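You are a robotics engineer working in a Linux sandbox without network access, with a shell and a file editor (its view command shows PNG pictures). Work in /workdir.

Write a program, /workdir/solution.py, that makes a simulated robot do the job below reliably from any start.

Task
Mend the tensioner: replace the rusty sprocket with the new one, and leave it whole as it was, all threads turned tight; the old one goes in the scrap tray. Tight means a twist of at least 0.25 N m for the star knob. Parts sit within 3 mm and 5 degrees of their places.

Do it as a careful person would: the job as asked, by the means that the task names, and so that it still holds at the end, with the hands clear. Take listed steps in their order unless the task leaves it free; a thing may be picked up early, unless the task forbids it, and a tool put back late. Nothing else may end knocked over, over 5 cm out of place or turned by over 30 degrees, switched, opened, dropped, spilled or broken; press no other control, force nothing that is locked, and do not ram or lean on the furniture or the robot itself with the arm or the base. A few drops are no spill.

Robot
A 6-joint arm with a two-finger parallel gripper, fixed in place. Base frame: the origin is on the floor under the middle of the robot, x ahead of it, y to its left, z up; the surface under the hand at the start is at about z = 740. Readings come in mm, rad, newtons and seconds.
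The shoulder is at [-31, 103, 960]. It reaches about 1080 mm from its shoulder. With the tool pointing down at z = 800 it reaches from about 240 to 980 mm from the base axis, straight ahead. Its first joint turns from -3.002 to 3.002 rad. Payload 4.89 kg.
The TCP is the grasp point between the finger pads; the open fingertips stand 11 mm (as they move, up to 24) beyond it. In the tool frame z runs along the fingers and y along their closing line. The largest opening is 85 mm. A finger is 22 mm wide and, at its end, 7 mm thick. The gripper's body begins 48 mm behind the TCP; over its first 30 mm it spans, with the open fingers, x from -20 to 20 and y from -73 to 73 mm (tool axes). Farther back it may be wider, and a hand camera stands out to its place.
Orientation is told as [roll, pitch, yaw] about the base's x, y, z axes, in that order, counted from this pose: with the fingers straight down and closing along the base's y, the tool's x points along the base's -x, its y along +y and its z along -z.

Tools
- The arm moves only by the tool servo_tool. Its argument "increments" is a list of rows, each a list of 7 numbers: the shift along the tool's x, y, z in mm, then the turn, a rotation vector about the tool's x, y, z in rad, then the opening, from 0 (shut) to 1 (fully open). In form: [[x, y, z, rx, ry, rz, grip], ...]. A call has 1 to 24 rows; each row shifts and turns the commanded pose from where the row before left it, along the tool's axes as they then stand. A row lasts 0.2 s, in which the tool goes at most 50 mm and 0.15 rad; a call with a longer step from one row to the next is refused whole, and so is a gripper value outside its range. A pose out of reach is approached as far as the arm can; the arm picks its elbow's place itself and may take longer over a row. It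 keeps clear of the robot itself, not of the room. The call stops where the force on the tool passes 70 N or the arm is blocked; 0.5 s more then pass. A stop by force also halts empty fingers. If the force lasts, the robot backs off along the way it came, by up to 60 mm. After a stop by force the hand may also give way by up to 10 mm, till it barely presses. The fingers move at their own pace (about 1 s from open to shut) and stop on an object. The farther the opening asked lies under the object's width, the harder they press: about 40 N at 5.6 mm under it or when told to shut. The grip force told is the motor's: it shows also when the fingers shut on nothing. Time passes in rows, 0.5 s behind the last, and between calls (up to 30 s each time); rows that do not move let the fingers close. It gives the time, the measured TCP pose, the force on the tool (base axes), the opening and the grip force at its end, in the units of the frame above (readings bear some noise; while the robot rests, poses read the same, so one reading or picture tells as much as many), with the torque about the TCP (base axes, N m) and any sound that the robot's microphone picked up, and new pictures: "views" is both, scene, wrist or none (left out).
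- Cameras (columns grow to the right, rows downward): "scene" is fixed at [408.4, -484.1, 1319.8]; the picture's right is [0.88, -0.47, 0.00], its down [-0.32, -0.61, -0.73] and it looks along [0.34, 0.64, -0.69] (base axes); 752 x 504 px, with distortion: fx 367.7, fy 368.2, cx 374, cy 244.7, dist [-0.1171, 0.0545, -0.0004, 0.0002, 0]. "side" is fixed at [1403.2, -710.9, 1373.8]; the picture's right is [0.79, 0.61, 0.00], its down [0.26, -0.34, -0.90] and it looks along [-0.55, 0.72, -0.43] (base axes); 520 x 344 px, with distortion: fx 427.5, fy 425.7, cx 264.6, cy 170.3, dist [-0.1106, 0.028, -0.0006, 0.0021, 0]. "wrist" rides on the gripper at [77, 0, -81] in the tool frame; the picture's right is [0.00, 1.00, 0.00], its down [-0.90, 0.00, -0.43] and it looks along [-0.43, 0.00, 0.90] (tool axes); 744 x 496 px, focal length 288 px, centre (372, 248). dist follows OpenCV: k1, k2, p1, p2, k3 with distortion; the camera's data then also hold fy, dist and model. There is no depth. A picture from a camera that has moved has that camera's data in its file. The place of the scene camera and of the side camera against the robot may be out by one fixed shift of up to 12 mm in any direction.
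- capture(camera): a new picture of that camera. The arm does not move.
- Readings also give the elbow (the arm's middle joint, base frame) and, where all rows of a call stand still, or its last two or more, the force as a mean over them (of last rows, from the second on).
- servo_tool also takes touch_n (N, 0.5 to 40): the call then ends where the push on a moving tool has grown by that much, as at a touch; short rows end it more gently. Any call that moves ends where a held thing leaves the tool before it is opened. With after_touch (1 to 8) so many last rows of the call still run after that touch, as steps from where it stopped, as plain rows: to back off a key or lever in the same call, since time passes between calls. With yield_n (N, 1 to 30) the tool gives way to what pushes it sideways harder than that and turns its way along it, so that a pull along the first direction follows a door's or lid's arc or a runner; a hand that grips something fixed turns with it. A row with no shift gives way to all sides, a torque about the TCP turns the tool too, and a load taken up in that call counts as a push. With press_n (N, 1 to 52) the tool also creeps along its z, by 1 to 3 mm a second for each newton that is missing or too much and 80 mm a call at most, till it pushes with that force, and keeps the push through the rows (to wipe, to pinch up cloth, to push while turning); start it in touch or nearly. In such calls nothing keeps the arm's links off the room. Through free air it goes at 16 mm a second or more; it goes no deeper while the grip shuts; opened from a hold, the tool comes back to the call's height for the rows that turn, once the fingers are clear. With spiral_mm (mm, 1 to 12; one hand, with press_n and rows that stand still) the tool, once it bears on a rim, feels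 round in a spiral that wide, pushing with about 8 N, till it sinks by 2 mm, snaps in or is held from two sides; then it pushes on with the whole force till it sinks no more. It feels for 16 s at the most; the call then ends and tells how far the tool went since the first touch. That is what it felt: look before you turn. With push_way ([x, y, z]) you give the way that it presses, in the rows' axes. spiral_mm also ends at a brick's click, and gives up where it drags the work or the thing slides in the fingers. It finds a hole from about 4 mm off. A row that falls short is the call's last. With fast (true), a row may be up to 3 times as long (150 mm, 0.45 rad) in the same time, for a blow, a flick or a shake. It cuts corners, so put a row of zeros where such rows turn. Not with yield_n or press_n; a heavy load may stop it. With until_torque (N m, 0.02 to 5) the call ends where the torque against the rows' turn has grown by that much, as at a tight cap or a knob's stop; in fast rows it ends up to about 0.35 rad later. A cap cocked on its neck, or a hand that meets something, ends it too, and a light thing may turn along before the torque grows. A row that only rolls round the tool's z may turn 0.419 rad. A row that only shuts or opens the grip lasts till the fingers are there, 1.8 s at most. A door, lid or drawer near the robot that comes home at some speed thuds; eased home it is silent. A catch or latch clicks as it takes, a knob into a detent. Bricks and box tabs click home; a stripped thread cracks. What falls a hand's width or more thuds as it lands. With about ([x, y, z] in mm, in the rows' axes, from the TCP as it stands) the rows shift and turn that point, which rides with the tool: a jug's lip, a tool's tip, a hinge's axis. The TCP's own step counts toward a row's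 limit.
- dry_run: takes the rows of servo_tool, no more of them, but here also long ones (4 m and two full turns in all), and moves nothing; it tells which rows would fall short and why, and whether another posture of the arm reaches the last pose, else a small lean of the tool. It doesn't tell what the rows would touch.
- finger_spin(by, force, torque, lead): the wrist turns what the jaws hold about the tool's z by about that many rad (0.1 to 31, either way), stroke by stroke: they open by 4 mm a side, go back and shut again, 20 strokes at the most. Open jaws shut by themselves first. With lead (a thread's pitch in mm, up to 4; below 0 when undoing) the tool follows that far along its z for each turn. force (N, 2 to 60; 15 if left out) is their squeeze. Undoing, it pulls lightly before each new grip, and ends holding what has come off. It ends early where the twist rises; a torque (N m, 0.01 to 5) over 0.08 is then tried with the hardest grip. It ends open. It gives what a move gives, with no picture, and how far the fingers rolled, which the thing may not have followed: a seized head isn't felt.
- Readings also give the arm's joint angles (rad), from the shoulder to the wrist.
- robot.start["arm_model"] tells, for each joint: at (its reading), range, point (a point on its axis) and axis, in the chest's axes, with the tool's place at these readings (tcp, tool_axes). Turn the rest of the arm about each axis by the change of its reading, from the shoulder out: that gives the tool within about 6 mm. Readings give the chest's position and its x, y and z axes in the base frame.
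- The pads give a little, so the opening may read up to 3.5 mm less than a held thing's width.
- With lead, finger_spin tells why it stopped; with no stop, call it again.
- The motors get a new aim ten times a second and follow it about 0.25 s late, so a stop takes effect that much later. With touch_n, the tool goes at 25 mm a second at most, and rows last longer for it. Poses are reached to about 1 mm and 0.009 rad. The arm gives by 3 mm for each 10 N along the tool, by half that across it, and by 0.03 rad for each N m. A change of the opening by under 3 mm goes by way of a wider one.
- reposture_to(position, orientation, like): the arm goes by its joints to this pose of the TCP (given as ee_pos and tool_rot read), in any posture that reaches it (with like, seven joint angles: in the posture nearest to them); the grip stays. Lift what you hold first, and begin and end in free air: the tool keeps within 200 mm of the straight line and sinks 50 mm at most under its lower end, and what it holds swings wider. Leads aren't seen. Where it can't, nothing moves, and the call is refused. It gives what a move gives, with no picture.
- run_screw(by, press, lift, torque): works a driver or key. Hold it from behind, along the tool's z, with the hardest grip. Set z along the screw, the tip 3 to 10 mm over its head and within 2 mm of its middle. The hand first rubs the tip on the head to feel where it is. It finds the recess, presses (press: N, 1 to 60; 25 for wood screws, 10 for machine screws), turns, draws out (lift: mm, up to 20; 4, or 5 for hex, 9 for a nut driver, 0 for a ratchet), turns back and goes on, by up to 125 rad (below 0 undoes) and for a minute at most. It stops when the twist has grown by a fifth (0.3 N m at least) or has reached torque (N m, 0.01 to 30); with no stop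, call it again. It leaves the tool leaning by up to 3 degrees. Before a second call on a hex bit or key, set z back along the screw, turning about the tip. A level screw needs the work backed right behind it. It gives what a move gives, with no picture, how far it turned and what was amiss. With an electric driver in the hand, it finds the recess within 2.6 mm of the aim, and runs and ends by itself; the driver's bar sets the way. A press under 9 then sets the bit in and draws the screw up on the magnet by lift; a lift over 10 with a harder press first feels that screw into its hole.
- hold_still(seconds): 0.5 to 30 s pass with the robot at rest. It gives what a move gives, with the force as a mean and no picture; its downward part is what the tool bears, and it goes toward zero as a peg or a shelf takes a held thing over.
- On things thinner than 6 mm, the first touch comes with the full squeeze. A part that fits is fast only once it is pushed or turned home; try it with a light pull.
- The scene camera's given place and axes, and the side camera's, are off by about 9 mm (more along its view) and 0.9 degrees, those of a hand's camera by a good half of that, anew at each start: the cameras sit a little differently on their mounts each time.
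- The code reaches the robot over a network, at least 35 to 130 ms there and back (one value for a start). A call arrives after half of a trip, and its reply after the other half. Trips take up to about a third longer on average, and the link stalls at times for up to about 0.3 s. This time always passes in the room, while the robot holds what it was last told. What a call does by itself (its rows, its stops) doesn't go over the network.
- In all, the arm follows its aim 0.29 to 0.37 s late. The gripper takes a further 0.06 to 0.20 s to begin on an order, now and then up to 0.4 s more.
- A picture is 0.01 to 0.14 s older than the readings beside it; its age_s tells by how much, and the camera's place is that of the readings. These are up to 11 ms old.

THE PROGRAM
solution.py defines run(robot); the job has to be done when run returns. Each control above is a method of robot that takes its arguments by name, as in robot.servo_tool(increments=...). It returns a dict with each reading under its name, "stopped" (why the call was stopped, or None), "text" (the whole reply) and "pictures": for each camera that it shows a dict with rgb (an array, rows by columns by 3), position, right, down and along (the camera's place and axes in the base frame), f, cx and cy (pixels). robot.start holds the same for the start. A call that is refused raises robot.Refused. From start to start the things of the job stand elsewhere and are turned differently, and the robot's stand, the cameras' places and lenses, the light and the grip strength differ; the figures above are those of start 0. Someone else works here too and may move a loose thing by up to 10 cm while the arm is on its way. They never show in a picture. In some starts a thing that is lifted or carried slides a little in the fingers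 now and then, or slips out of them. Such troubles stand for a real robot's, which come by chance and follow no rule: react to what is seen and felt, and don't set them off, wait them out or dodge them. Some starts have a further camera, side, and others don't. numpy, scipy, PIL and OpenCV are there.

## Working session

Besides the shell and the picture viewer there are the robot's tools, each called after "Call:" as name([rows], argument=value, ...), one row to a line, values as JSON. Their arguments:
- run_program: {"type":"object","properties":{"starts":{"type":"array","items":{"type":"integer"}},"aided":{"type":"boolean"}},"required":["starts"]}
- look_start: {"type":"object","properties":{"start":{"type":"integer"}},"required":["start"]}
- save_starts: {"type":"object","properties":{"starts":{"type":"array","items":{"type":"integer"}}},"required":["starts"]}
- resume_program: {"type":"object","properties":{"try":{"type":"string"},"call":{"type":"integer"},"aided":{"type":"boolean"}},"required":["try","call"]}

Start 0 reads:
clock: 0.0
ee_pos: [295.0, 386.7, 1009.1]
tool_rot: [0.0, 0.0, 0.002]
force: [0.9, -0.9, 0.4]
moment: [-0.01, 0.04, -0.01]
gripper_width: 85.0
grip_force: 0.1
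joint angles: [0.724, -0.087, 0.0, 2.002, 1.915, 1.571, 0.723]
elbow: [28.9, -18.7, 1381.9]
chest position: [-0.0, 0.0, 959.9]
chest axes: [[1.0, 0.0002, 0.0], [-0.0002, 1.0, 0.0], [0.0, 0.0, 1.0]]
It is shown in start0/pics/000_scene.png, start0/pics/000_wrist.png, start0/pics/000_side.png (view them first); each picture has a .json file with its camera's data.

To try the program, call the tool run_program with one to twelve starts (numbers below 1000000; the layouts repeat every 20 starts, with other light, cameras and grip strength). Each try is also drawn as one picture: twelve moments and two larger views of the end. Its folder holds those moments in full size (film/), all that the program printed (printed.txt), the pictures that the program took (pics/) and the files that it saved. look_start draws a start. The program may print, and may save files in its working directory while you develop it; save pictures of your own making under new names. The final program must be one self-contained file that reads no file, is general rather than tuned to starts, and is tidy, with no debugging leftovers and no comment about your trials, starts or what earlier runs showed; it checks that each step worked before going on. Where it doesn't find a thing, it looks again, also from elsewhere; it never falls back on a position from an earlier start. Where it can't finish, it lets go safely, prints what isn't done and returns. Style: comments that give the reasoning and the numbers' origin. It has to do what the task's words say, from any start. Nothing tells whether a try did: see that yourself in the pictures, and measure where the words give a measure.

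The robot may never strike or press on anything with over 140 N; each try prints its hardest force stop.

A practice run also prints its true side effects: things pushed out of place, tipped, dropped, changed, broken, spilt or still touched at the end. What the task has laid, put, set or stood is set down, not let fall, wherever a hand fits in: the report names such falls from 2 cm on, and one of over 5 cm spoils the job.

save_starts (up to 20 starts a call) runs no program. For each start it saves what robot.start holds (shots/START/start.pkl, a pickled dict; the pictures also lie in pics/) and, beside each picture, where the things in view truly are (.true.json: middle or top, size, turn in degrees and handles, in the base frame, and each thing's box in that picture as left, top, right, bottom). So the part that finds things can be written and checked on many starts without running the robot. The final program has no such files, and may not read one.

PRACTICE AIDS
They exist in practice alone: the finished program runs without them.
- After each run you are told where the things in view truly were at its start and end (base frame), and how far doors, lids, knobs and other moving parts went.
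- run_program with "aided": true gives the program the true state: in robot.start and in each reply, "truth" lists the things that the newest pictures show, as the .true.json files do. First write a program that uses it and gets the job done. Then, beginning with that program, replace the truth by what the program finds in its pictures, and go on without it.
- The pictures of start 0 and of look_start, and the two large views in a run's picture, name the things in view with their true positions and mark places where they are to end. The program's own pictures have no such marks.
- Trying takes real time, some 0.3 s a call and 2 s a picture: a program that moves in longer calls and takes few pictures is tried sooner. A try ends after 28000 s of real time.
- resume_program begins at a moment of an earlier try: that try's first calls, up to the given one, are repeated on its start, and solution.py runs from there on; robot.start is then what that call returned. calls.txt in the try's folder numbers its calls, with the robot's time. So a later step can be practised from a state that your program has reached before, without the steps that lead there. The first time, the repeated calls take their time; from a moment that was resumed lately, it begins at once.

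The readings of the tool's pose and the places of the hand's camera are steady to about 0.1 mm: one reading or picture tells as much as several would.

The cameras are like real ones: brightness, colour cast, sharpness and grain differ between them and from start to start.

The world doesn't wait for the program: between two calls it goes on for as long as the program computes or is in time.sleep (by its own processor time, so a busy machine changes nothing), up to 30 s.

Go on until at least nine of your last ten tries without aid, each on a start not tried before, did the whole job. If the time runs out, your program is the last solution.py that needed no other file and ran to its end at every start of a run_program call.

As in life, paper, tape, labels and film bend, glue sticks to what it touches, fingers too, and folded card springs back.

```bash
cd /workdir; ls -laR . | head -50; for f in start0/pics/*.json; do echo $f; cat $f; echo; done; nproc; free -g; python3 -c "import cv2, numpy, scipy; print(cv2.__version__, numpy.__version__, scipy.__version__)"
```

```text
.:
total 16
drwxr-xr-x  4 agent agent 4096 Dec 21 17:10 .
drwxr-xr-x 22 root  root  4096 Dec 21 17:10 ..
drwxr-xr-x  2 agent agent 4096 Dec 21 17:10 pics
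drwxr-xr-x  3 agent agent 4096 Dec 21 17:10 start0

./pics:
total 8
drwxr-xr-x 2 agent agent 4096 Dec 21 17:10 .
drwxr-xr-x 4 agent agent 4096 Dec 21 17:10 ..

./start0:
total 12
drwxr-xr-x 3 agent agent 4096 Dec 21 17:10 .
drwxr-xr-x 4 agent agent 4096 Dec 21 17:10 ..
drwxr-xr-x 2 agent agent 4096 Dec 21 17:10 pics

./start0/pics:
total 1152
drwxr-xr-x 2 agent agent   4096 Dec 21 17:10 .
drwxr-xr-x 3 agent agent   4096 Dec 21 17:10 ..
-rw-r--r-- 1 agent agent    275 Jan  1  1970 000_scene.json
-rw-r--r-- 1 agent agent 473528 Jan  1  1970 000_scene.png
-rw-r--r-- 1 agent agent    274 Jan  1  1970 000_side.json
-rw-r--r-- 1 agent agent 264138 Jan  1  1970 000_side.png
-rw-r--r-- 1 agent agent    193 Jan  1  1970 000_wrist.json
-rw-r--r-- 1 agent agent 415708 Jan  1  1970 000_wrist.png
start0/pics/000_scene.json
{"position": [408.4, -484.1, 1319.8], "right": [0.8834, -0.4686, 0.0], "down": [-0.3216, -0.6063, -0.7273], "along": [0.3408, 0.6425, -0.6863], "f": 367.7, "cx": 374.0, "cy": 244.7, "fy": 368.2, "dist": [-0.1171, 0.0545, -0.0004, 0.0002, 0], "model": "radial", "age_s": 0.07}
start0/pics/000_side.json
{"position": [1403.2, -710.9, 1373.8], "right": [0.7928, 0.6095, 0.0], "down": [0.262, -0.3408, -0.9029], "along": [-0.5503, 0.7158, -0.4299], "f": 427.5, "cx": 264.6, "cy": 170.3, "fy": 425.7, "dist": [-0.1106, 0.028, -0.0006, 0.0021, 0], "model": "radial", "age_s": 0.116}
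start0/pics/000_wrist.json
{"position": [217.6, 386.2, 1091.1], "right": [-0.0023, 1.0, 0.0006], "down": [0.9024, 0.0017, 0.4308], "along": [0.4308, 0.0015, -0.9024], "f": 287.9, "cx": 372.0, "cy": 248.0, "age_s": 0.045}
2
               total        used        free      shared  buff/cache   available
Mem:               3           0           3           0           0           3
Swap:              0           0           0
4.12.0 2.3.5 1.16.1
```

View /workdir/start0/pics/000_scene.png

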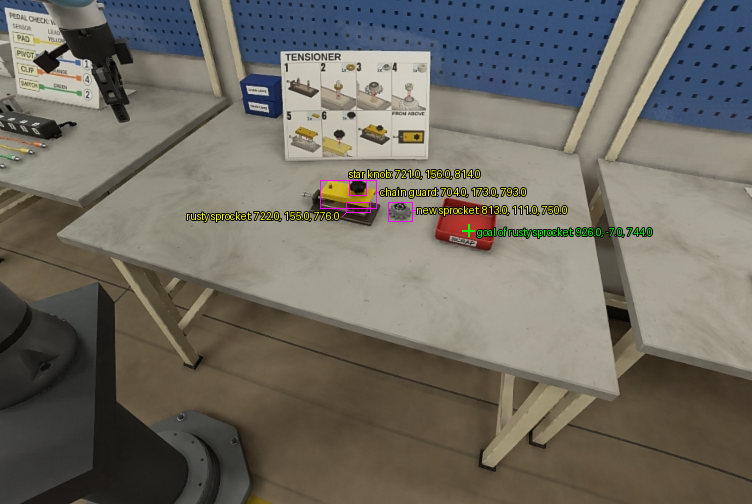

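View /workdir/start0/pics/000_wrist.png

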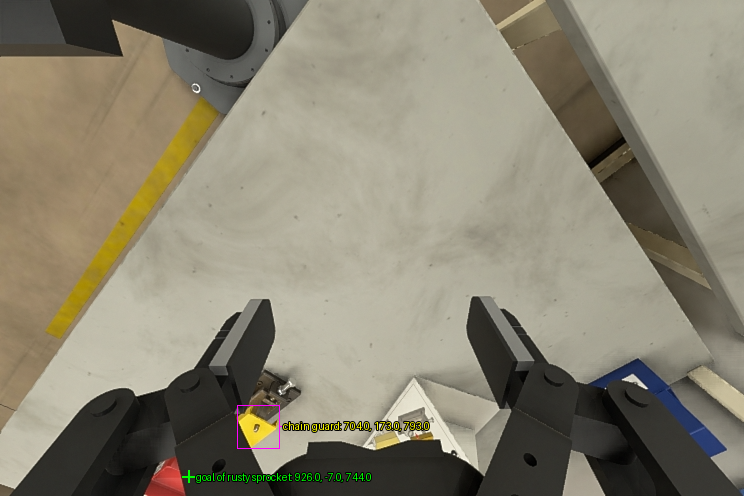

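View /workdir/start0/pics/000_side.png

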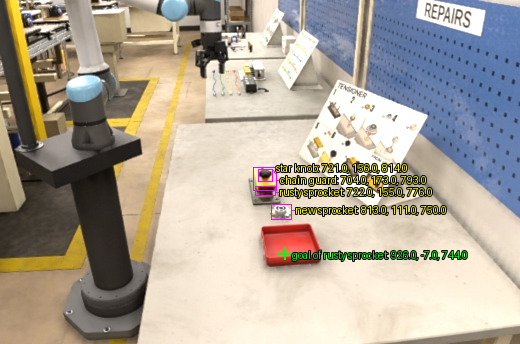

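Call:
save_starts(starts=[0,1,2,3,4,5,6,7,8,9,10,11,12,13,14,15,16,17,18,19])

```text
shots/0: start.pkl, pics/000_scene.true.json, pics/000_wrist.true.json, pics/000_side.true.json
shots/1: start.pkl, pics/000_scene.true.json, pics/000_wrist.true.json, pics/000_side.true.json
shots/2: start.pkl, pics/000_scene.true.json, pics/000_wrist.true.json, pics/000_side.true.json
shots/3: start.pkl, pics/000_scene.true.json, pics/000_wrist.true.json, pics/000_side.true.json
shots/4: start.pkl, pics/000_scene.true.json, pics/000_wrist.true.json, pics/000_side.true.json
shots/5: start.pkl, pics/000_scene.true.json, pics/000_wrist.true.json, pics/000_side.true.json
shots/6: start.pkl, pics/000_scene.true.json, pics/000_wrist.true.json, pics/000_side.true.json
shots/7: start.pkl, pics/000_scene.true.json, pics/000_wrist.true.json, pics/000_side.true.json
shots/8: start.pkl, pics/000_scene.true.json, pics/000_wrist.true.json, pics/000_side.true.json
shots/9: start.pkl, pics/000_scene.true.json, pics/000_wrist.true.json, pics/000_side.true.json
shots/10: start.pkl, pics/000_scene.true.json, pics/000_wrist.true.json, pics/000_side.true.json
shots/11: start.pkl, pics/000_scene.true.json, pics/000_wrist.true.json, pics/000_side.true.json
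shots/12: start.pkl, pics/000_scene.true.json, pics/000_wrist.true.json, pics/000_side.true.json
shots/13: start.pkl, pics/000_scene.true.json, pics/000_wrist.true.json, pics/000_side.true.json
shots/14: start.pkl, pics/000_scene.true.json, pics/000_wrist.true.json, pics/000_side.true.json
shots/15: start.pkl, pics/000_scene.true.json, pics/000_wrist.true.json, pics/000_side.true.json
shots/16: start.pkl, pics/000_scene.true.json, pics/000_wrist.true.json, pics/000_side.true.json
shots/17: start.pkl, pics/000_scene.true.json, pics/000_wrist.true.json, pics/000_side.true.json
shots/18: start.pkl, pics/000_scene.true.json, pics/000_wrist.true.json, pics/000_side.true.json
shots/19: start.pkl, pics/000_scene.true.json, pics/000_wrist.true.json, pics/000_side.true.json
```

```bash
cd /workdir; mkdir -p v; python3 -c "
from PIL import Image
im=Image.open('start0/pics/000_scene.png').crop((270,40,510,260)).resize((1200,1100),Image.LANCZOS); im.save('v/a.png')"; ls -R shots | head -30
```

```text
shots:
0
1
10
11
12
13
14
15
16
17
18
19
2
3
4
5
6
7
8
9

shots/0:
pics
start.pkl

shots/0/pics:
000_scene.json
000_scene.png
000_scene.true.json
```

View /workdir/v/a.png

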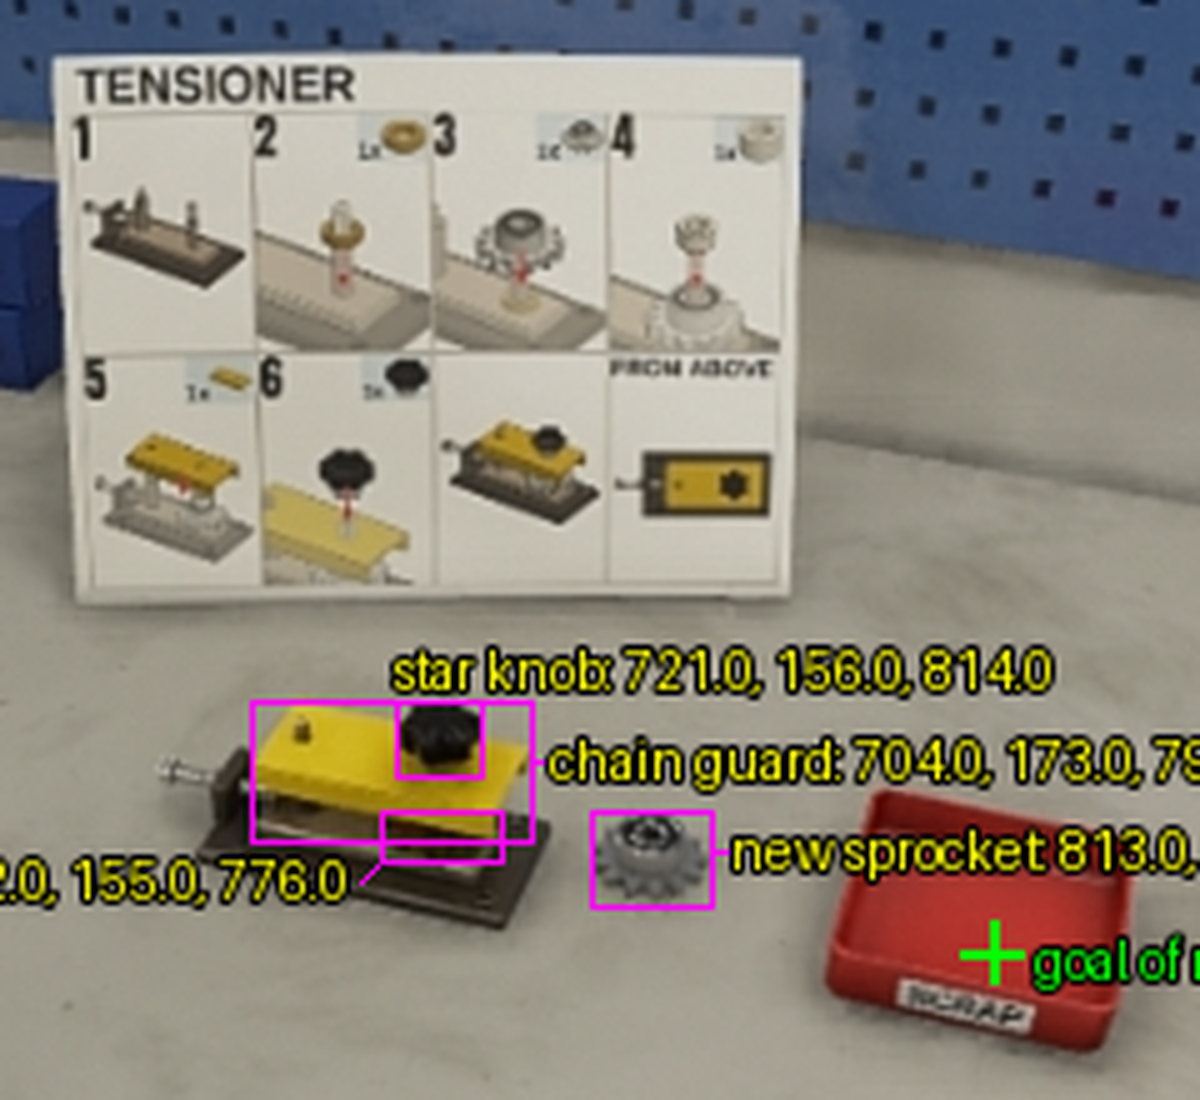

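```bash
cd /workdir; cat shots/0/pics/000_scene.true.json; echo; python3 -c "
import pickle
d=pickle.load(open('shots/0/start.pkl','rb'))
for k,v in d.items():
    if k=='pictures':
        for c,p in v.items(): print(c,{a:(b.shape if a=='rgb' else b) for a,b in p.items()})
    else: print(k,':',v)
"
```

```text
{"time_s": 0.0, "things": [{"name": "new sprocket", "centre": [813.0, 111.0, 750.0], "size": [56.0, 57.0, 20.0], "yaw": 40.0, "tilt": 0, "foot_top_z": [740.0, 760.0], "box": [388, 202, 412, 221]}, {"name": "chain guard", "centre": [704.0, 173.0, 793.0], "size": [120.0, 54.0, 15.0], "yaw": -45.0, "tilt": 0, "foot_top_z": [786.0, 801.0], "box": [320, 180, 376, 208]}, {"name": "star knob", "centre": [721.0, 156.0, 814.0], "size": [40.0, 40.0, 28.0], "yaw": -45.0, "tilt": 0, "foot_top_z": [801.0, 828.0], "box": [349, 180, 366, 195]}, {"name": "rusty sprocket", "centre": [722.0, 155.0, 776.0], "size": [56.0, 57.0, 20.0], "yaw": -45.0, "tilt": 0, "foot_top_z": [766.0, 786.0], "box": [346, 202, 370, 212]}, {"name": "scrap", "top": [926.0, -7.0, 744.0], "size": [124.0, 124.0], "yaw": -45.0}]}
stopped : None
text : clock: 0.0
ee_pos: [295.0, 386.7, 1009.1]
tool_rot: [0.0, 0.0, 0.002]
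force: [0.9, -0.9, 0.4]
moment: [-0.01, 0.04, -0.01]
gripper_width: 85.0
grip_force: 0.1
joint angles: [0.724, -0.087, 0.0, 2.002, 1.915, 1.571, 0.723]
elbow: [28.9, -18.7, 1381.9]
chest position: [-0.0, 0.0, 959.9]
chest axes: [[1.0, 0.0002, 0.0], [-0.0002, 1.0, 0.0], [0.0, 0.0, 1.0]]
clock : 0.0
ee_pos : [295.0, 386.7, 1009.1]
tool_rot : [0.0, 0.0, 0.002]
force : [0.9, -0.9, 0.4]
moment : [-0.01, 0.04, -0.01]
gripper_width : 85.0
grip_force : 0.1
joint angles : [0.724, -0.087, 0.0, 2.002, 1.915, 1.571, 0.723]
elbow : [28.9, -18.7, 1381.9]
chest position : [-0.0, 0.0, 959.9]
chest axes : [[1.0, 0.0002, 0.0], [-0.0002, 1.0, 0.0], [0.0, 0.0, 1.0]]
scene {'position': array([ 408.4, -484.1, 1319.8]), 'right': array([ 0.8834, -0.4686,  0.    ]), 'down': array([-0.3216, -0.6063, -0.7273]), 'along': array([ 0.3408,  0.6425, -0.6863]), 'f': 367.7, 'cx': 374.0, 'cy': 244.7, 'fy': 368.2, 'dist': array([-0.1171,  0.0545, -0.0004,  0.0002,  0.    ]), 'model': 'radial', 'age_s': 0.07, 'rgb': (504, 752, 3)}
wrist {'position': array([ 217.6,  386.2, 1091.1]), 'right': array([-2.3e-03,  1.0e+00,  6.0e-04]), 'down': array([0.9024, 0.0017, 0.4308]), 'along': array([ 0.4308,  0.0015, -0.9024]), 'f': 287.9, 'cx': 372.0, 'cy': 248.0, 'age_s': 0.045, 'rgb': (496, 744, 3)}
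side {'position': array([1403.2, -710.9, 1373.8]), 'right': array([0.7928, 0.6095, 0.    ]), 'down': array([ 0.262 , -0.3408, -0.9029]), 'along': array([-0.5503,  0.7158, -0.4299]), 'f': 427.5, 'cx': 264.6, 'cy': 170.3, 'fy': 425.7, 'dist': array([-0.1106,  0.028 , -0.0006,  0.0021,  0.    ]), 'model': 'radial', 'age_s': 0.116, 'rgb': (344, 520, 3)}
arm_model : {'at': [0.72396, -0.08692, 0.0, 2.00172, 1.91498, 1.57115, 0.72257], 'range': [[-2.96706, 2.96706], [-1.65806, 1.95477], [0.0, 0.0], [0.03491, 2.86234], [-1.15192, 4.76475], [-2.96706, 2.96706], [-3.05433, 3.05433]], 'point': [[60.0, 0.0, 0.0], [-31.4, 103.4, 0.0], [-31.4, 103.4, 0.0], [27.7, -19.2, 423.4], [304.2, 225.2, 291.2], [220.1, 320.4, 291.2], [295.0, 386.6, 191.2]], 'axis': [[0.0, 0.0, 1.0], [-0.6623, 0.7492, 0.0], [0.0, 0.0, 0.0], [-0.6623, 0.7492, 0.0], [0.6623, -0.7492, 0.0], [-0.7492, -0.6623, -0.0002], [0.0004, -0.0002, -1.0]], 'slides': [False, False, False, False, False, False, False], 'tcp': [295.1, 386.6, 49.2], 'tool_axes': [[-1.0, -0.0014, -0.0004], [-0.0014, 1.0, -0.0002], [0.0004, -0.0002, -1.0]]}
```

```bash
cd /workdir; python3 -c "
import json,pickle
for s in range(20):
    d=pickle.load(open(f'shots/{s}/start.pkl','rb'))
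    print(s,d['ee_pos'],d['tool_rot'],list(d['pictures']),d['chest position'],d['arm_model']['point'][1],{c:(p['rgb'].shape[:2],round(p['f'])) for c,p in d['pictures'].items()}, d['pictures']['scene']['position'])
    t={}
    for c in ['scene','side','wrist']:
        try:
            for x in json.load(open(f'shots/{s}/pics/000_{c}.true.json'))['things']: t[x['name']]=x
        except Exception as e: pass
    for n,x in t.items(): print('   ',n,x.get('centre',x.get('top')),x['size'],x['yaw'],x.get('foot_top_z'))
"
python3 -c "
from PIL import Image
for k in range(2):
  W=Image.new('RGB',(1600,1340))
  for i in range(10):
    s=k*10+i
    im=Image.open(f'/workdir/shots/{s}/pics/000_scene.png'); im.thumbnail((533,335))
    W.paste(im,((i%3)*533,(i//3)*335))
  W.save(f'/workdir/v/m{k}.png')
"
```

```text
0 [295.0, 386.7, 1009.1] [0.0, 0.0, 0.002] ['scene', 'wrist', 'side'] [-0.0, 0.0, 959.9] [-31.4, 103.4, 0.0] {'scene': ((504, 752), 368), 'wrist': ((496, 744), 288), 'side': ((344, 520), 428)} [ 408.4 -484.1 1319.8]
    new sprocket [813.0, 111.0, 750.0] [56.0, 57.0, 20.0] 40.0 [740.0, 760.0]
    chain guard [704.0, 173.0, 793.0] [120.0, 54.0, 15.0] -45.0 [786.0, 801.0]
    star knob [721.0, 156.0, 814.0] [40.0, 40.0, 28.0] -45.0 [801.0, 828.0]
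    rusty sprocket [722.0, 155.0, 776.0] [56.0, 57.0, 20.0] -45.0 [766.0, 786.0]
    scrap [926.0, -7.0, 744.0] [124.0, 124.0] -45.0 None
1 [417.3, 205.8, 1039.3] [0.0, 0.0, 0.0] ['scene', 'wrist', 'side'] [-0.0, -0.2, 960.0] [33.8, 135.5, 0.0] {'scene': ((504, 752), 390), 'wrist': ((496, 744), 288), 'side': ((344, 520), 428)} [ 231.1  630.7 1485.9]
    new sprocket [703.0, -89.0, 750.0] [56.0, 57.0, 20.0] -21.0 [740.0, 760.0]
    chain guard [597.0, 138.0, 793.0] [120.0, 54.0, 15.0] -45.0 [786.0, 801.0]
    star knob [615.0, 120.0, 814.0] [40.0, 40.0, 28.0] -45.0 [801.0, 828.0]
    rusty sprocket [615.0, 120.0, 776.0] [56.0, 57.0, 20.0] -45.0 [766.0, 786.0]
    scrap [783.0, 33.0, 744.0] [124.0, 124.0] 150.0 None
2 [536.9, 161.0, 1052.9] [0.003, 0.0, 0.002] ['scene', 'wrist', 'side'] [0.0, -0.0, 959.9] [52.5, 137.8, 0.0] {'scene': ((504, 752), 355), 'wrist': ((496, 744), 288), 'side': ((344, 520), 411)} [ 233.5 -637.2 1480.3]
    new sprocket [806.0, 184.0, 750.0] [56.0, 57.0, 20.0] -29.0 [740.0, 760.0]
    chain guard [668.0, 209.0, 793.0] [120.0, 54.0, 15.0] -45.0 [786.0, 801.0]
    star knob [686.0, 191.0, 814.0] [40.0, 40.0, 28.0] -45.0 [801.0, 828.0]
    rusty sprocket [686.0, 191.0, 776.0] [56.0, 57.0, 20.0] -45.0 [766.0, 786.0]
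    scrap [728.0, 38.0, 744.0] [124.0, 124.0] 30.0 None
    scrap tray [728.0, 38.0, 755.0] [130.0, 130.0, 30.0] 30.0 [740.0, 770.0]
3 [-38.5, 474.0, 1109.4] [0.0, 0.0, 0.0] ['scene', 'wrist', 'side'] [-0.0, 0.0, 960.1] [-77.6, 10.3, 0.0] {'scene': ((504, 752), 353), 'wrist': ((496, 744), 288), 'side': ((344, 520), 368)} [ 409.3 -630.  1325.6]
    new sprocket [387.0, 562.0, 750.0] [56.0, 57.0, 20.0] 120.0 [740.0, 760.0]
    chain guard [275.0, 570.0, 793.0] [120.0, 54.0, 15.0] 0.0 [786.0, 801.0]
    star knob [300.0, 570.0, 814.0] [40.0, 40.0, 28.0] 0.0 [801.0, 828.0]
    rusty sprocket [301.0, 570.0, 776.0] [56.0, 57.0, 20.0] 0.0 [766.0, 786.0]
    scrap [509.0, 575.0, 744.0] [124.0, 124.0] -174.0 None
4 [509.6, -303.3, 1056.8] [0.0, 0.0, 0.0] ['scene', 'wrist', 'side'] [0.1, 0.1, 959.9] [163.1, 91.8, 0.0] {'scene': ((504, 752), 397), 'wrist': ((496, 744), 288), 'side': ((344, 520), 425)} [ 396.5  629.2 1323.8]
    new sprocket [780.0, 135.0, 750.0] [56.0, 57.0, 20.0] 89.0 [740.0, 760.0]
    chain guard [633.0, 173.0, 793.0] [120.0, 54.0, 15.0] -45.0 [786.0, 801.0]
    star knob [651.0, 156.0, 814.0] [40.0, 40.0, 28.0] -45.0 [801.0, 828.0]
    rusty sprocket [651.0, 155.0, 776.0] [56.0, 57.0, 20.0] -45.0 [766.0, 786.0]
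    scrap [856.0, -7.0, 744.0] [124.0, 124.0] -45.0 None
5 [377.8, -242.6, 1033.1] [0.0, 0.0, 0.0] ['scene', 'wrist', 'side'] [-0.0, -0.1, 959.8] [175.7, 75.3, 0.0] {'scene': ((504, 752), 402), 'wrist': ((496, 744), 288), 'side': ((344, 520), 428)} [  62.9 -491.8 1317.2]
    new sprocket [472.0, -499.0, 750.0] [56.0, 57.0, 20.0] 94.0 [740.0, 760.0]
    chain guard [570.0, -425.0, 793.0] [120.0, 54.0, 15.0] -90.0 [786.0, 801.0]
    star knob [570.0, -450.0, 814.0] [40.0, 40.0, 28.0] -90.0 [801.0, 828.0]
    rusty sprocket [570.0, -450.0, 776.0] [56.0, 57.0, 20.0] -90.0 [766.0, 786.0]
    scrap [651.0, -623.0, 744.0] [124.0, 124.0] -7.0 None
6 [559.4, 31.8, 1058.9] [-0.001, 0.0, 0.0] ['scene', 'wrist', 'side'] [0.3, 0.2, 960.1] [88.4, 135.0, 0.0] {'scene': ((504, 752), 424), 'wrist': ((496, 744), 288), 'side': ((344, 520), 378)} [  68.8 -493.8 1321.9]
    new sprocket [612.0, -282.0, 750.0] [56.0, 57.0, 20.0] -31.0 [740.0, 760.0]
    chain guard [520.0, -275.0, 793.0] [120.0, 54.0, 15.0] -90.0 [786.0, 801.0]
    star knob [520.0, -300.0, 814.0] [40.0, 40.0, 28.0] -90.0 [801.0, 828.0]
    rusty sprocket [520.0, -300.0, 776.0] [56.0, 57.0, 20.0] -90.0 [766.0, 786.0]
    scrap [550.0, -560.0, 744.0] [124.0, 124.0] -90.0 None
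7 [497.5, -207.4, 1043.0] [-0.002, 0.0, 0.0] ['scene', 'wrist', 'side'] [0.0, 0.0, 960.0] [151.3, 103.5, 0.0] {'scene': ((504, 752), 382), 'wrist': ((496, 744), 288), 'side': ((344, 520), 428)} [ 231.8  488.  1478.6]
    new sprocket [577.0, 29.0, 750.0] [56.0, 57.0, 20.0] -110.0 [740.0, 760.0]
    chain guard [527.0, 209.0, 793.0] [120.0, 54.0, 15.0] -45.0 [786.0, 801.0]
    star knob [544.0, 191.0, 814.0] [40.0, 40.0, 28.0] -45.0 [801.0, 828.0]
    rusty sprocket [545.0, 191.0, 776.0] [56.0, 57.0, 20.0] -45.0 [766.0, 786.0]
    scrap [750.0, 28.0, 744.0] [124.0, 124.0] -45.0 None
8 [571.5, -227.6, 1067.2] [0.0, 0.0, 0.0] ['scene', 'wrist', 'side'] [0.1, 0.1, 960.0] [144.7, 109.0, 0.0] {'scene': ((504, 752), 312), 'wrist': ((496, 744), 288), 'side': ((344, 520), 428)} [ 415.7  492.4 1479.2]
    new sprocket [842.0, 36.0, 750.0] [56.0, 57.0, 20.0] -94.0 [740.0, 760.0]
    chain guard [704.0, 103.0, 793.0] [120.0, 54.0, 15.0] -45.0 [786.0, 801.0]
    star knob [721.0, 85.0, 814.0] [40.0, 40.0, 28.0] -45.0 [801.0, 828.0]
    rusty sprocket [722.0, 85.0, 776.0] [56.0, 57.0, 20.0] -45.0 [766.0, 786.0]
    scrap [926.0, -78.0, 744.0] [124.0, 124.0] -45.0 None
9 [366.4, -393.5, 1113.4] [0.0, 0.0, 0.0] ['scene', 'wrist', 'side'] [0.1, -0.1, 959.9] [187.7, 52.4, 0.0] {'scene': ((504, 752), 343), 'wrist': ((496, 744), 288), 'side': ((344, 520), 406)} [  71.  -507.5 1326. ]
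    new sprocket [537.0, -398.0, 750.0] [56.0, 57.0, 20.0] -41.0 [740.0, 760.0]
    chain guard [620.0, -275.0, 793.0] [120.0, 54.0, 15.0] -90.0 [786.0, 801.0]
    star knob [620.0, -300.0, 814.0] [40.0, 40.0, 28.0] -90.0 [801.0, 828.0]
    rusty sprocket [620.0, -300.0, 776.0] [56.0, 57.0, 20.0] -90.0 [766.0, 786.0]
    scrap [650.0, -560.0, 744.0] [124.0, 124.0] -90.0 None
10 [444.9, -88.8, 1075.0] [0.0, 0.0, 0.0] ['scene', 'wrist', 'side'] [-0.0, -0.1, 960.0] [134.8, 116.0, 0.0] {'scene': ((504, 752), 345), 'wrist': ((496, 744), 288), 'side': ((344, 520), 403)} [ 223.6  480.4 1482. ]
    new sprocket [799.0, 199.0, 750.0] [56.0, 57.0, 20.0] -115.0 [740.0, 760.0]
    chain guard [633.0, 173.0, 793.0] [120.0, 54.0, 15.0] -45.0 [786.0, 801.0]
    star knob [651.0, 156.0, 814.0] [40.0, 40.0, 28.0] -45.0 [801.0, 828.0]
    rusty sprocket [651.0, 155.0, 776.0] [56.0, 57.0, 20.0] -45.0 [766.0, 786.0]
    scrap [755.0, 33.0, 744.0] [124.0, 124.0] 90.0 None
11 [459.3, -321.5, 1037.3] [0.0, 0.0, 0.0] ['scene', 'wrist', 'side'] [-0.0, 0.0, 960.0] [171.6, 81.1, 0.0] {'scene': ((504, 752), 391), 'wrist': ((496, 744), 288), 'side': ((344, 520), 393)} [ 235.   484.9 1484.1]
    new sprocket [889.0, 183.0, 750.0] [56.0, 57.0, 20.0] -48.0 [740.0, 760.0]
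    chain guard [704.0, 103.0, 793.0] [120.0, 54.0, 15.0] -45.0 [786.0, 801.0]
    star knob [721.0, 85.0, 814.0] [40.0, 40.0, 28.0] -45.0 [801.0, 828.0]
    rusty sprocket [722.0, 85.0, 776.0] [56.0, 57.0, 20.0] -45.0 [766.0, 786.0]
    scrap [892.0, -29.0, 744.0] [124.0, 124.0] 90.0 None
12 [343.8, 307.8, 1057.2] [0.0, 0.0, 0.0] ['scene', 'wrist', 'side'] [0.0, 0.1, 960.1] [-6.2, 121.1, 0.0] {'scene': ((504, 752), 312), 'wrist': ((496, 744), 288), 'side': ((344, 520), 428)} [ 239.1 -635.  1331.7]
    new sprocket [732.0, 116.0, 750.0] [56.0, 57.0, 20.0] -15.0 [740.0, 760.0]
    chain guard [597.0, 138.0, 793.0] [120.0, 54.0, 15.0] -45.0 [786.0, 801.0]
    star knob [615.0, 120.0, 814.0] [40.0, 40.0, 28.0] -45.0 [801.0, 828.0]
    rusty sprocket [615.0, 120.0, 776.0] [56.0, 57.0, 20.0] -45.0 [766.0, 786.0]
    scrap [820.0, -42.0, 744.0] [124.0, 124.0] -45.0 None
13 [468.4, -436.7, 1024.7] [0.0, 0.0, 0.0] ['scene', 'wrist', 'side'] [-0.1, 0.1, 959.9] [179.4, 69.3, 0.0] {'scene': ((504, 752), 346), 'wrist': ((496, 744), 288), 'side': ((344, 520), 428)} [  63.4 -494.6 1316.6]
    new sprocket [722.0, -350.0, 750.0] [56.0, 57.0, 20.0] -42.0 [740.0, 760.0]
    chain guard [570.0, -275.0, 793.0] [120.0, 54.0, 15.0] -90.0 [786.0, 801.0]
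    star knob [570.0, -300.0, 814.0] [40.0, 40.0, 28.0] -90.0 [801.0, 828.0]
    rusty sprocket [570.0, -300.0, 776.0] [56.0, 57.0, 20.0] -90.0 [766.0, 786.0]
    scrap [582.0, -504.0, 744.0] [124.0, 124.0] -12.0 None
    scrap tray [582.0, -504.0, 755.0] [130.0, 130.0, 30.0] -12.0 [740.0, 770.0]
14 [340.5, 381.7, 1049.8] [0.0, 0.0, 0.001] ['scene', 'wrist', 'side'] [-0.1, 0.0, 959.9] [-23.5, 109.8, 0.0] {'scene': ((504, 752), 372), 'wrist': ((496, 744), 288), 'side': ((344, 520), 428)} [ 406.2  489.  1315.5]
    new sprocket [606.0, 25.0, 750.0] [56.0, 57.0, 20.0] -166.0 [740.0, 760.0]
    chain guard [633.0, 173.0, 793.0] [120.0, 54.0, 15.0] -45.0 [786.0, 801.0]
    star knob [651.0, 156.0, 814.0] [40.0, 40.0, 28.0] -45.0 [801.0, 828.0]
    rusty sprocket [651.0, 155.0, 776.0] [56.0, 57.0, 20.0] -45.0 [766.0, 786.0]
    scrap [856.0, -7.0, 744.0] [124.0, 124.0] -45.0 None
    leaflet [719.0, 395.0, 873.0] [420.0, 193.0, 265.0] -51.0 [740.0, 1005.0]
15 [429.3, 411.9, 1042.9] [0.0, 0.0, 0.0] ['scene', 'wrist', 'side'] [-0.0, -0.0, 960.0] [-17.4, 114.3, 0.0] {'scene': ((504, 752), 363), 'wrist': ((496, 744), 288), 'side': ((344, 520), 384)} [  60.1 -480.7 1485. ]
    new sprocket [561.0, -42.0, 750.0] [56.0, 57.0, 20.0] -176.0 [740.0, 760.0]
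    chain guard [668.0, 138.0, 793.0] [120.0, 54.0, 15.0] -45.0 [786.0, 801.0]
    star knob [686.0, 120.0, 814.0] [40.0, 40.0, 28.0] -45.0 [801.0, 828.0]
    rusty sprocket [686.0, 120.0, 776.0] [56.0, 57.0, 20.0] -45.0 [766.0, 786.0]
    scrap [786.0, -2.0, 744.0] [124.0, 124.0] 10.0 None
16 [559.4, 32.2, 1055.1] [0.0, 0.0, 0.0] ['scene', 'wrist', 'side'] [0.2, 0.2, 960.0] [88.3, 135.1, 0.0] {'scene': ((504, 752), 378), 'wrist': ((496, 744), 288), 'side': ((344, 520), 388)} [ 411.9  483.2 1323. ]
    new sprocket [689.0, 7.0, 750.0] [56.0, 57.0, 20.0] -59.0 [740.0, 760.0]
    chain guard [597.0, 138.0, 793.0] [120.0, 54.0, 15.0] -45.0 [786.0, 801.0]
    star knob [615.0, 120.0, 814.0] [40.0, 40.0, 28.0] -45.0 [801.0, 828.0]
    rusty sprocket [615.0, 120.0, 776.0] [56.0, 57.0, 20.0] -45.0 [766.0, 786.0]
    scrap [820.0, -42.0, 744.0] [124.0, 124.0] -45.0 None
    scrap tray [820.0, -42.0, 755.0] [130.0, 130.0, 30.0] -45.0 [740.0, 770.0]
    leaflet [824.0, 307.0, 873.0] [420.0, 193.0, 265.0] -36.0 [740.0, 1005.0]
17 [517.1, -184.7, 1113.6] [0.0, 0.0, 0.0] ['scene', 'wrist', 'side'] [0.0, -0.0, 960.0] [144.5, 109.1, 0.0] {'scene': ((504, 752), 326), 'wrist': ((496, 744), 288), 'side': ((344, 520), 398)} [  52.4 -487.3 1475.6]
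    new sprocket [510.0, -373.0, 750.0] [56.0, 57.0, 20.0] -113.0 [740.0, 760.0]
    chain guard [670.0, -325.0, 793.0] [120.0, 54.0, 15.0] -90.0 [786.0, 801.0]
    star knob [670.0, -350.0, 814.0] [40.0, 40.0, 28.0] -90.0 [801.0, 828.0]
    rusty sprocket [670.0, -351.0, 776.0] [56.0, 57.0, 20.0] -90.0 [766.0, 786.0]
    scrap [595.0, -540.0, 744.0] [124.0, 124.0] -130.0 None
18 [498.4, 74.6, 1091.6] [0.0, 0.0, 0.0] ['scene', 'wrist', 'side'] [0.0, 0.0, 960.0] [79.0, 136.7, 0.0] {'scene': ((504, 752), 320), 'wrist': ((496, 744), 288), 'side': ((344, 520), 422)} [ 215.1  634.6 1478. ]
    new sprocket [616.0, 31.0, 750.0] [56.0, 57.0, 20.0] 164.0 [740.0, 760.0]
    chain guard [633.0, 173.0, 793.0] [120.0, 54.0, 15.0] -45.0 [786.0, 801.0]
    star knob [651.0, 156.0, 814.0] [40.0, 40.0, 28.0] -45.0 [801.0, 828.0]
    rusty sprocket [651.0, 155.0, 776.0] [56.0, 57.0, 20.0] -45.0 [766.0, 786.0]
    scrap [856.0, -7.0, 744.0] [124.0, 124.0] -45.0 None
19 [470.8, -46.5, 1034.4] [-0.002, 0.0, 0.002] ['scene', 'wrist', 'side'] [0.1, 0.1, 960.0] [119.1, 124.7, 0.0] {'scene': ((504, 752), 320), 'wrist': ((496, 744), 288), 'side': ((344, 520), 405)} [ 217.9  484.2 1477.8]
    new sprocket [648.0, 157.0, 750.0] [56.0, 57.0, 20.0] -109.0 [740.0, 760.0]
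    chain guard [562.0, 244.0, 793.0] [120.0, 54.0, 15.0] -45.0 [786.0, 801.0]
    star knob [580.0, 226.0, 814.0] [40.0, 40.0, 28.0] -45.0 [801.0, 828.0]
    rusty sprocket [580.0, 226.0, 776.0] [56.0, 57.0, 20.0] -45.0 [766.0, 786.0]
    scrap [785.0, 64.0, 744.0] [124.0, 124.0] -45.0 None
    scrap tray [785.0, 64.0, 755.0] [130.0, 130.0, 30.0] -45.0 [740.0, 770.0]
```

View /workdir/v/m0.png

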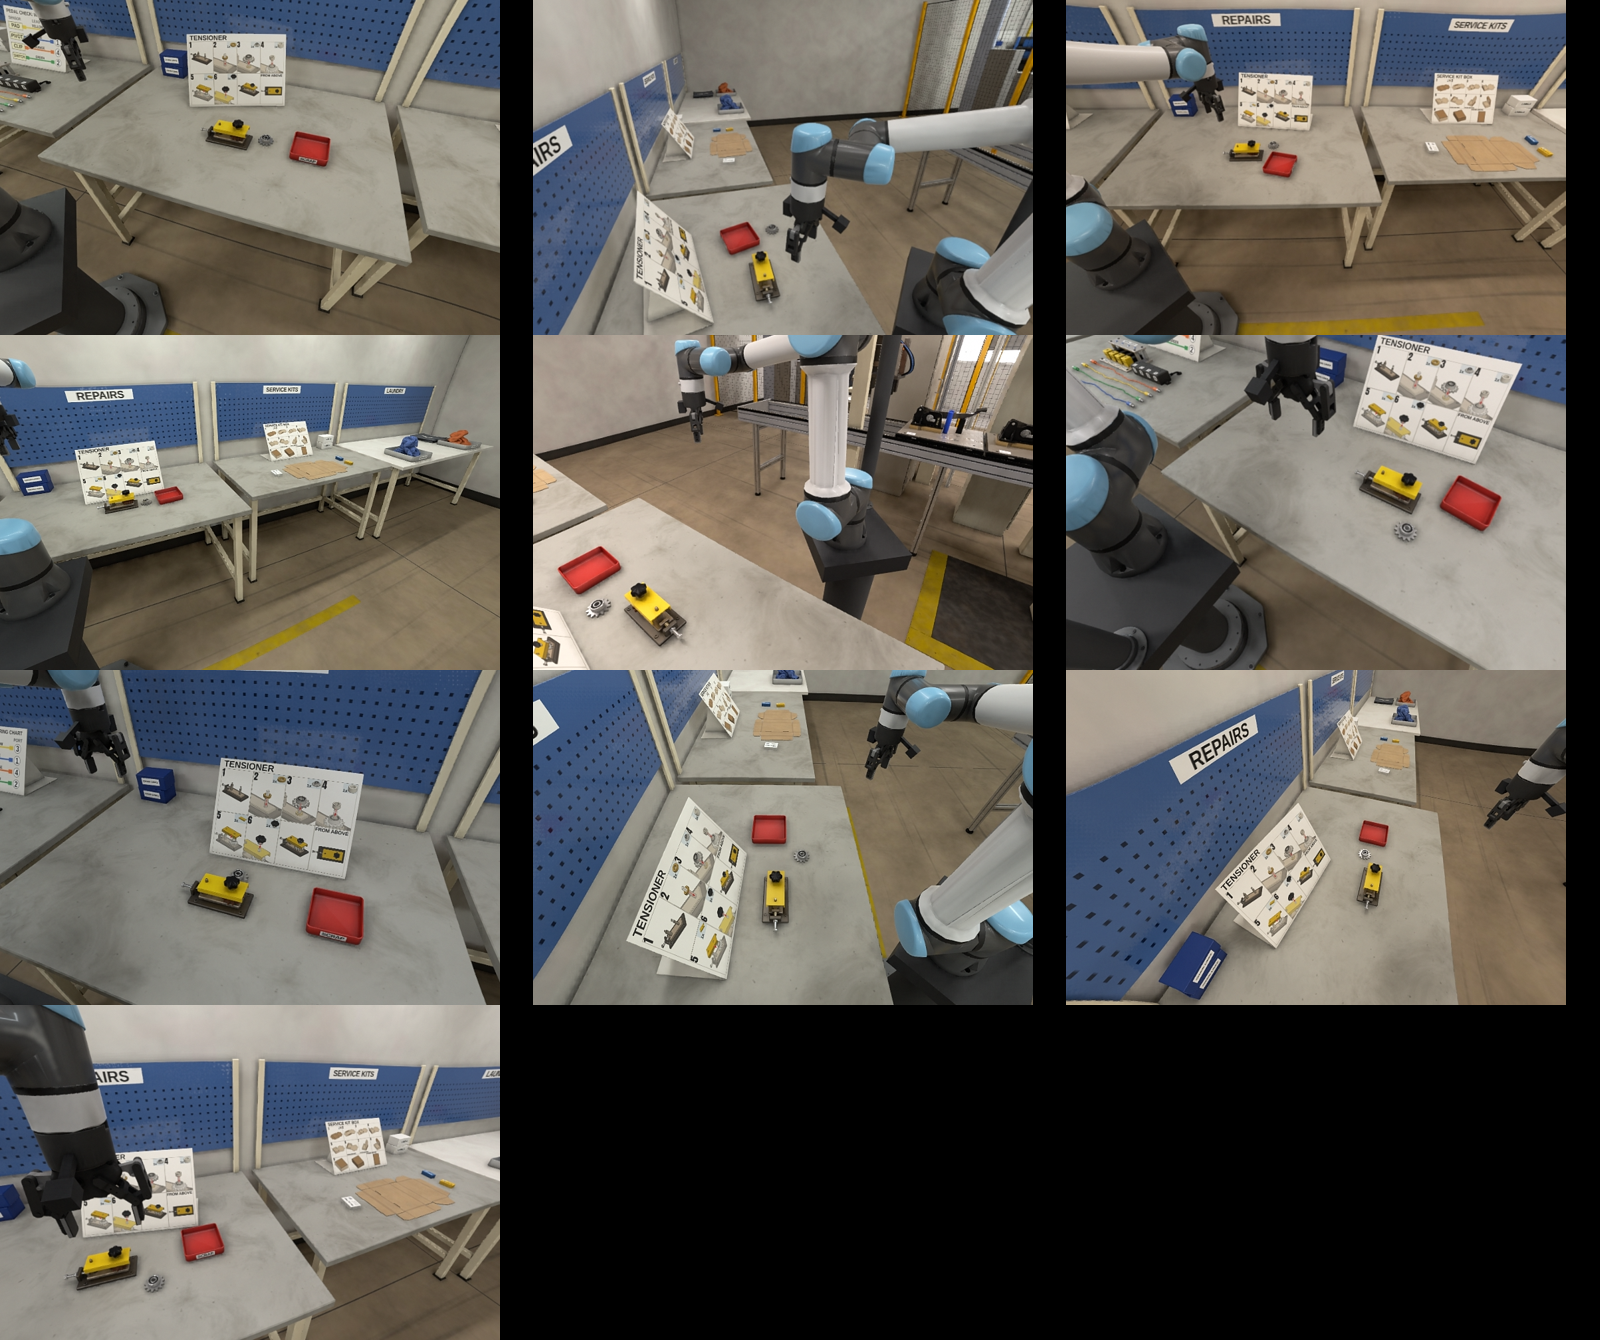

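View /workdir/v/m1.png

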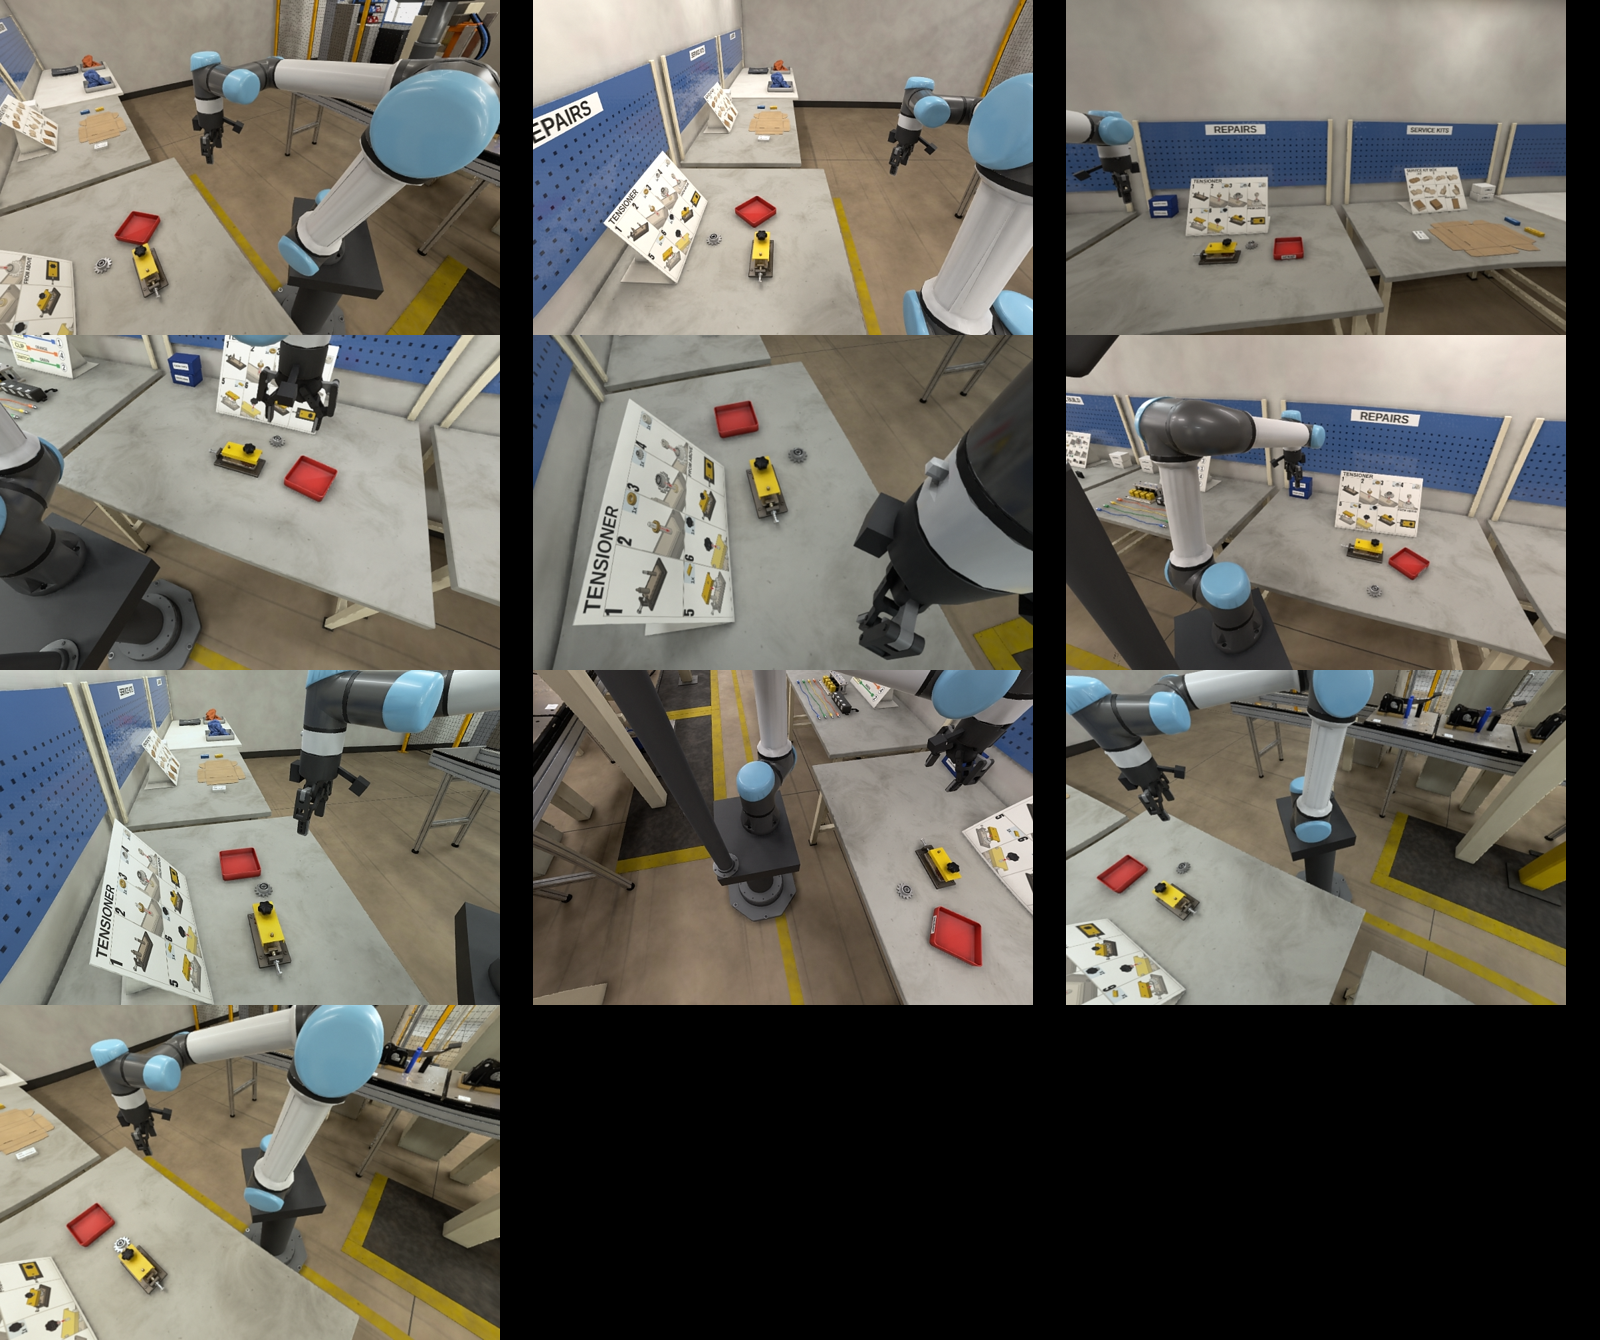

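```bash
cd /workdir; mkdir -p dev; cat > dev/base.py <<'EOF'
import numpy as np, cv2, pickle, json
from scipy.spatial.transform import Rotation as Rot
R0=np.diag([-1.,1.,-1.])
def rot_of(rpy): return Rot.from_euler('xyz',rpy).as_matrix()@R0
def down(yaw,pitch=0.): return Rot.from_euler('xyz',[0,pitch,yaw]).as_matrix()@R0
class Arm:
    def __init__(s,robot):
        s.r=robot; s.last=robot.start; s.grip=min(1,robot.start['gripper_width']/85); s.log=[]; s.n=0
    def take(s,name,rep):
        if 'ee_pos' in rep: s.last=rep
        s.n+=1
        print(s.n,name,'t',rep.get('clock'),'p',rep.get('ee_pos'),'r',rep.get('tool_rot'),'F',rep.get('force'),'M',rep.get('moment'),'w',rep.get('gripper_width'),'g',rep.get('grip_force'),'stop',rep.get('stopped'))
        return rep
    @property
    def p(s): return np.array(s.last['ee_pos'],float)
    @property
    def R(s): return rot_of(s.last['tool_rot'])
    def move(s,p=None,R=None,grip=None,step=40,rest=1,**kw):
        p0,Ra=s.p,s.R
        p=p0 if p is None else np.array(p,float); R=Ra if R is None else R
        if grip is not None: s.grip=grip
        rv=Rot.from_matrix(Ra.T@R).as_rotvec()
        n=max(1,int(np.ceil(max(np.linalg.norm(p-p0)/step,np.linalg.norm(rv)/0.14))))
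        rows=[];Rc=Ra
        for i in range(n):
            rows.append(list(Rc.T@(p-p0)/n)+list(rv/n)+[s.grip]); Rc=Rc@Rot.from_rotvec(rv/n).as_matrix()
        rows+=[[0]*6+[s.grip]]*rest
        rows=[[float(x) for x in r] for r in rows]
        for i in range(0,len(rows),24):
            rep=s.take('move',s.r.servo_tool(increments=rows[i:i+24],**kw))
            if rep['stopped']: break
        return rep
    def rows(s,rows,**kw):
        s.grip=rows[-1][6]
        return s.take('rows',s.r.servo_tool(increments=[[float(x) for x in r] for r in rows],**kw))
    def shot(s,tag,cam='wrist'):
        rep=s.r.capture(camera=cam)
        pic=dict(rep['pictures'][cam]); pic['ee_pos']=s.last['ee_pos']; pic['tool_rot']=s.last['tool_rot']; pic['width']=s.last['gripper_width']; pic['truth']=rep.get('truth'); pic['text']=rep['text']
        pickle.dump(pic,open(f'shot_{tag}.pkl','wb'))
        cv2.imwrite(f'shot_{tag}.png',pic['rgb'][:,:,::-1])
        return pic
def truth(rep):
    t=rep['truth']
    return t
EOF
cat > dev/e1.py <<'EOF'
def run(robot):
    a=Arm(robot)
    print(robot.start['truth'])
    K=np.array([721.4,155.6,828.]); yaw=np.radians(45)
    a.move([600,150,1009],down(yaw)); a.shot('a')
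    rep=robot.capture(camera='wrist'); print(rep.keys(), rep['text'])
    a.move([K[0]-30,K[1]-30,950],down(yaw)); a.shot('b')
    a.move([K[0],K[1],880],down(yaw)); a.shot('c')
    a.move([K[0],K[1],850],down(yaw)); a.shot('d')
    a.move([K[0],K[1],850],down(yaw+np.pi/2)); a.shot('e')
    a.move([K[0],K[1],850],down(yaw)); 
    a.move([K[0],K[1],850],down(yaw-np.pi/2)); a.shot('f')
    a.move([K[0],K[1],900],down(yaw));
    a.move([K[0]-50,K[1]-50,860],down(yaw));
    a.move([K[0]-50,K[1]-50,800],down(yaw,-0.5)); a.shot('g')
    a.move([K[0]-50,K[1]-50,900],down(yaw));
    a.move([K[0]-20,K[1]+20,930],down(yaw,-0.7)); a.shot('h')
    a.move([813,111,900],down(yaw));
    a.move([813,111,790],down(yaw)); a.shot('i')
    a.move(grip=0.5,rest=5); a.shot('j')
    a.move(grip=0.,rest=5); a.shot('k')
    print(a.last['text'])
    a.move([813,111,900],down(yaw),grip=1);
EOF
cat dev/base.py dev/e1.py > solution.py
```

```text
(no output)
```

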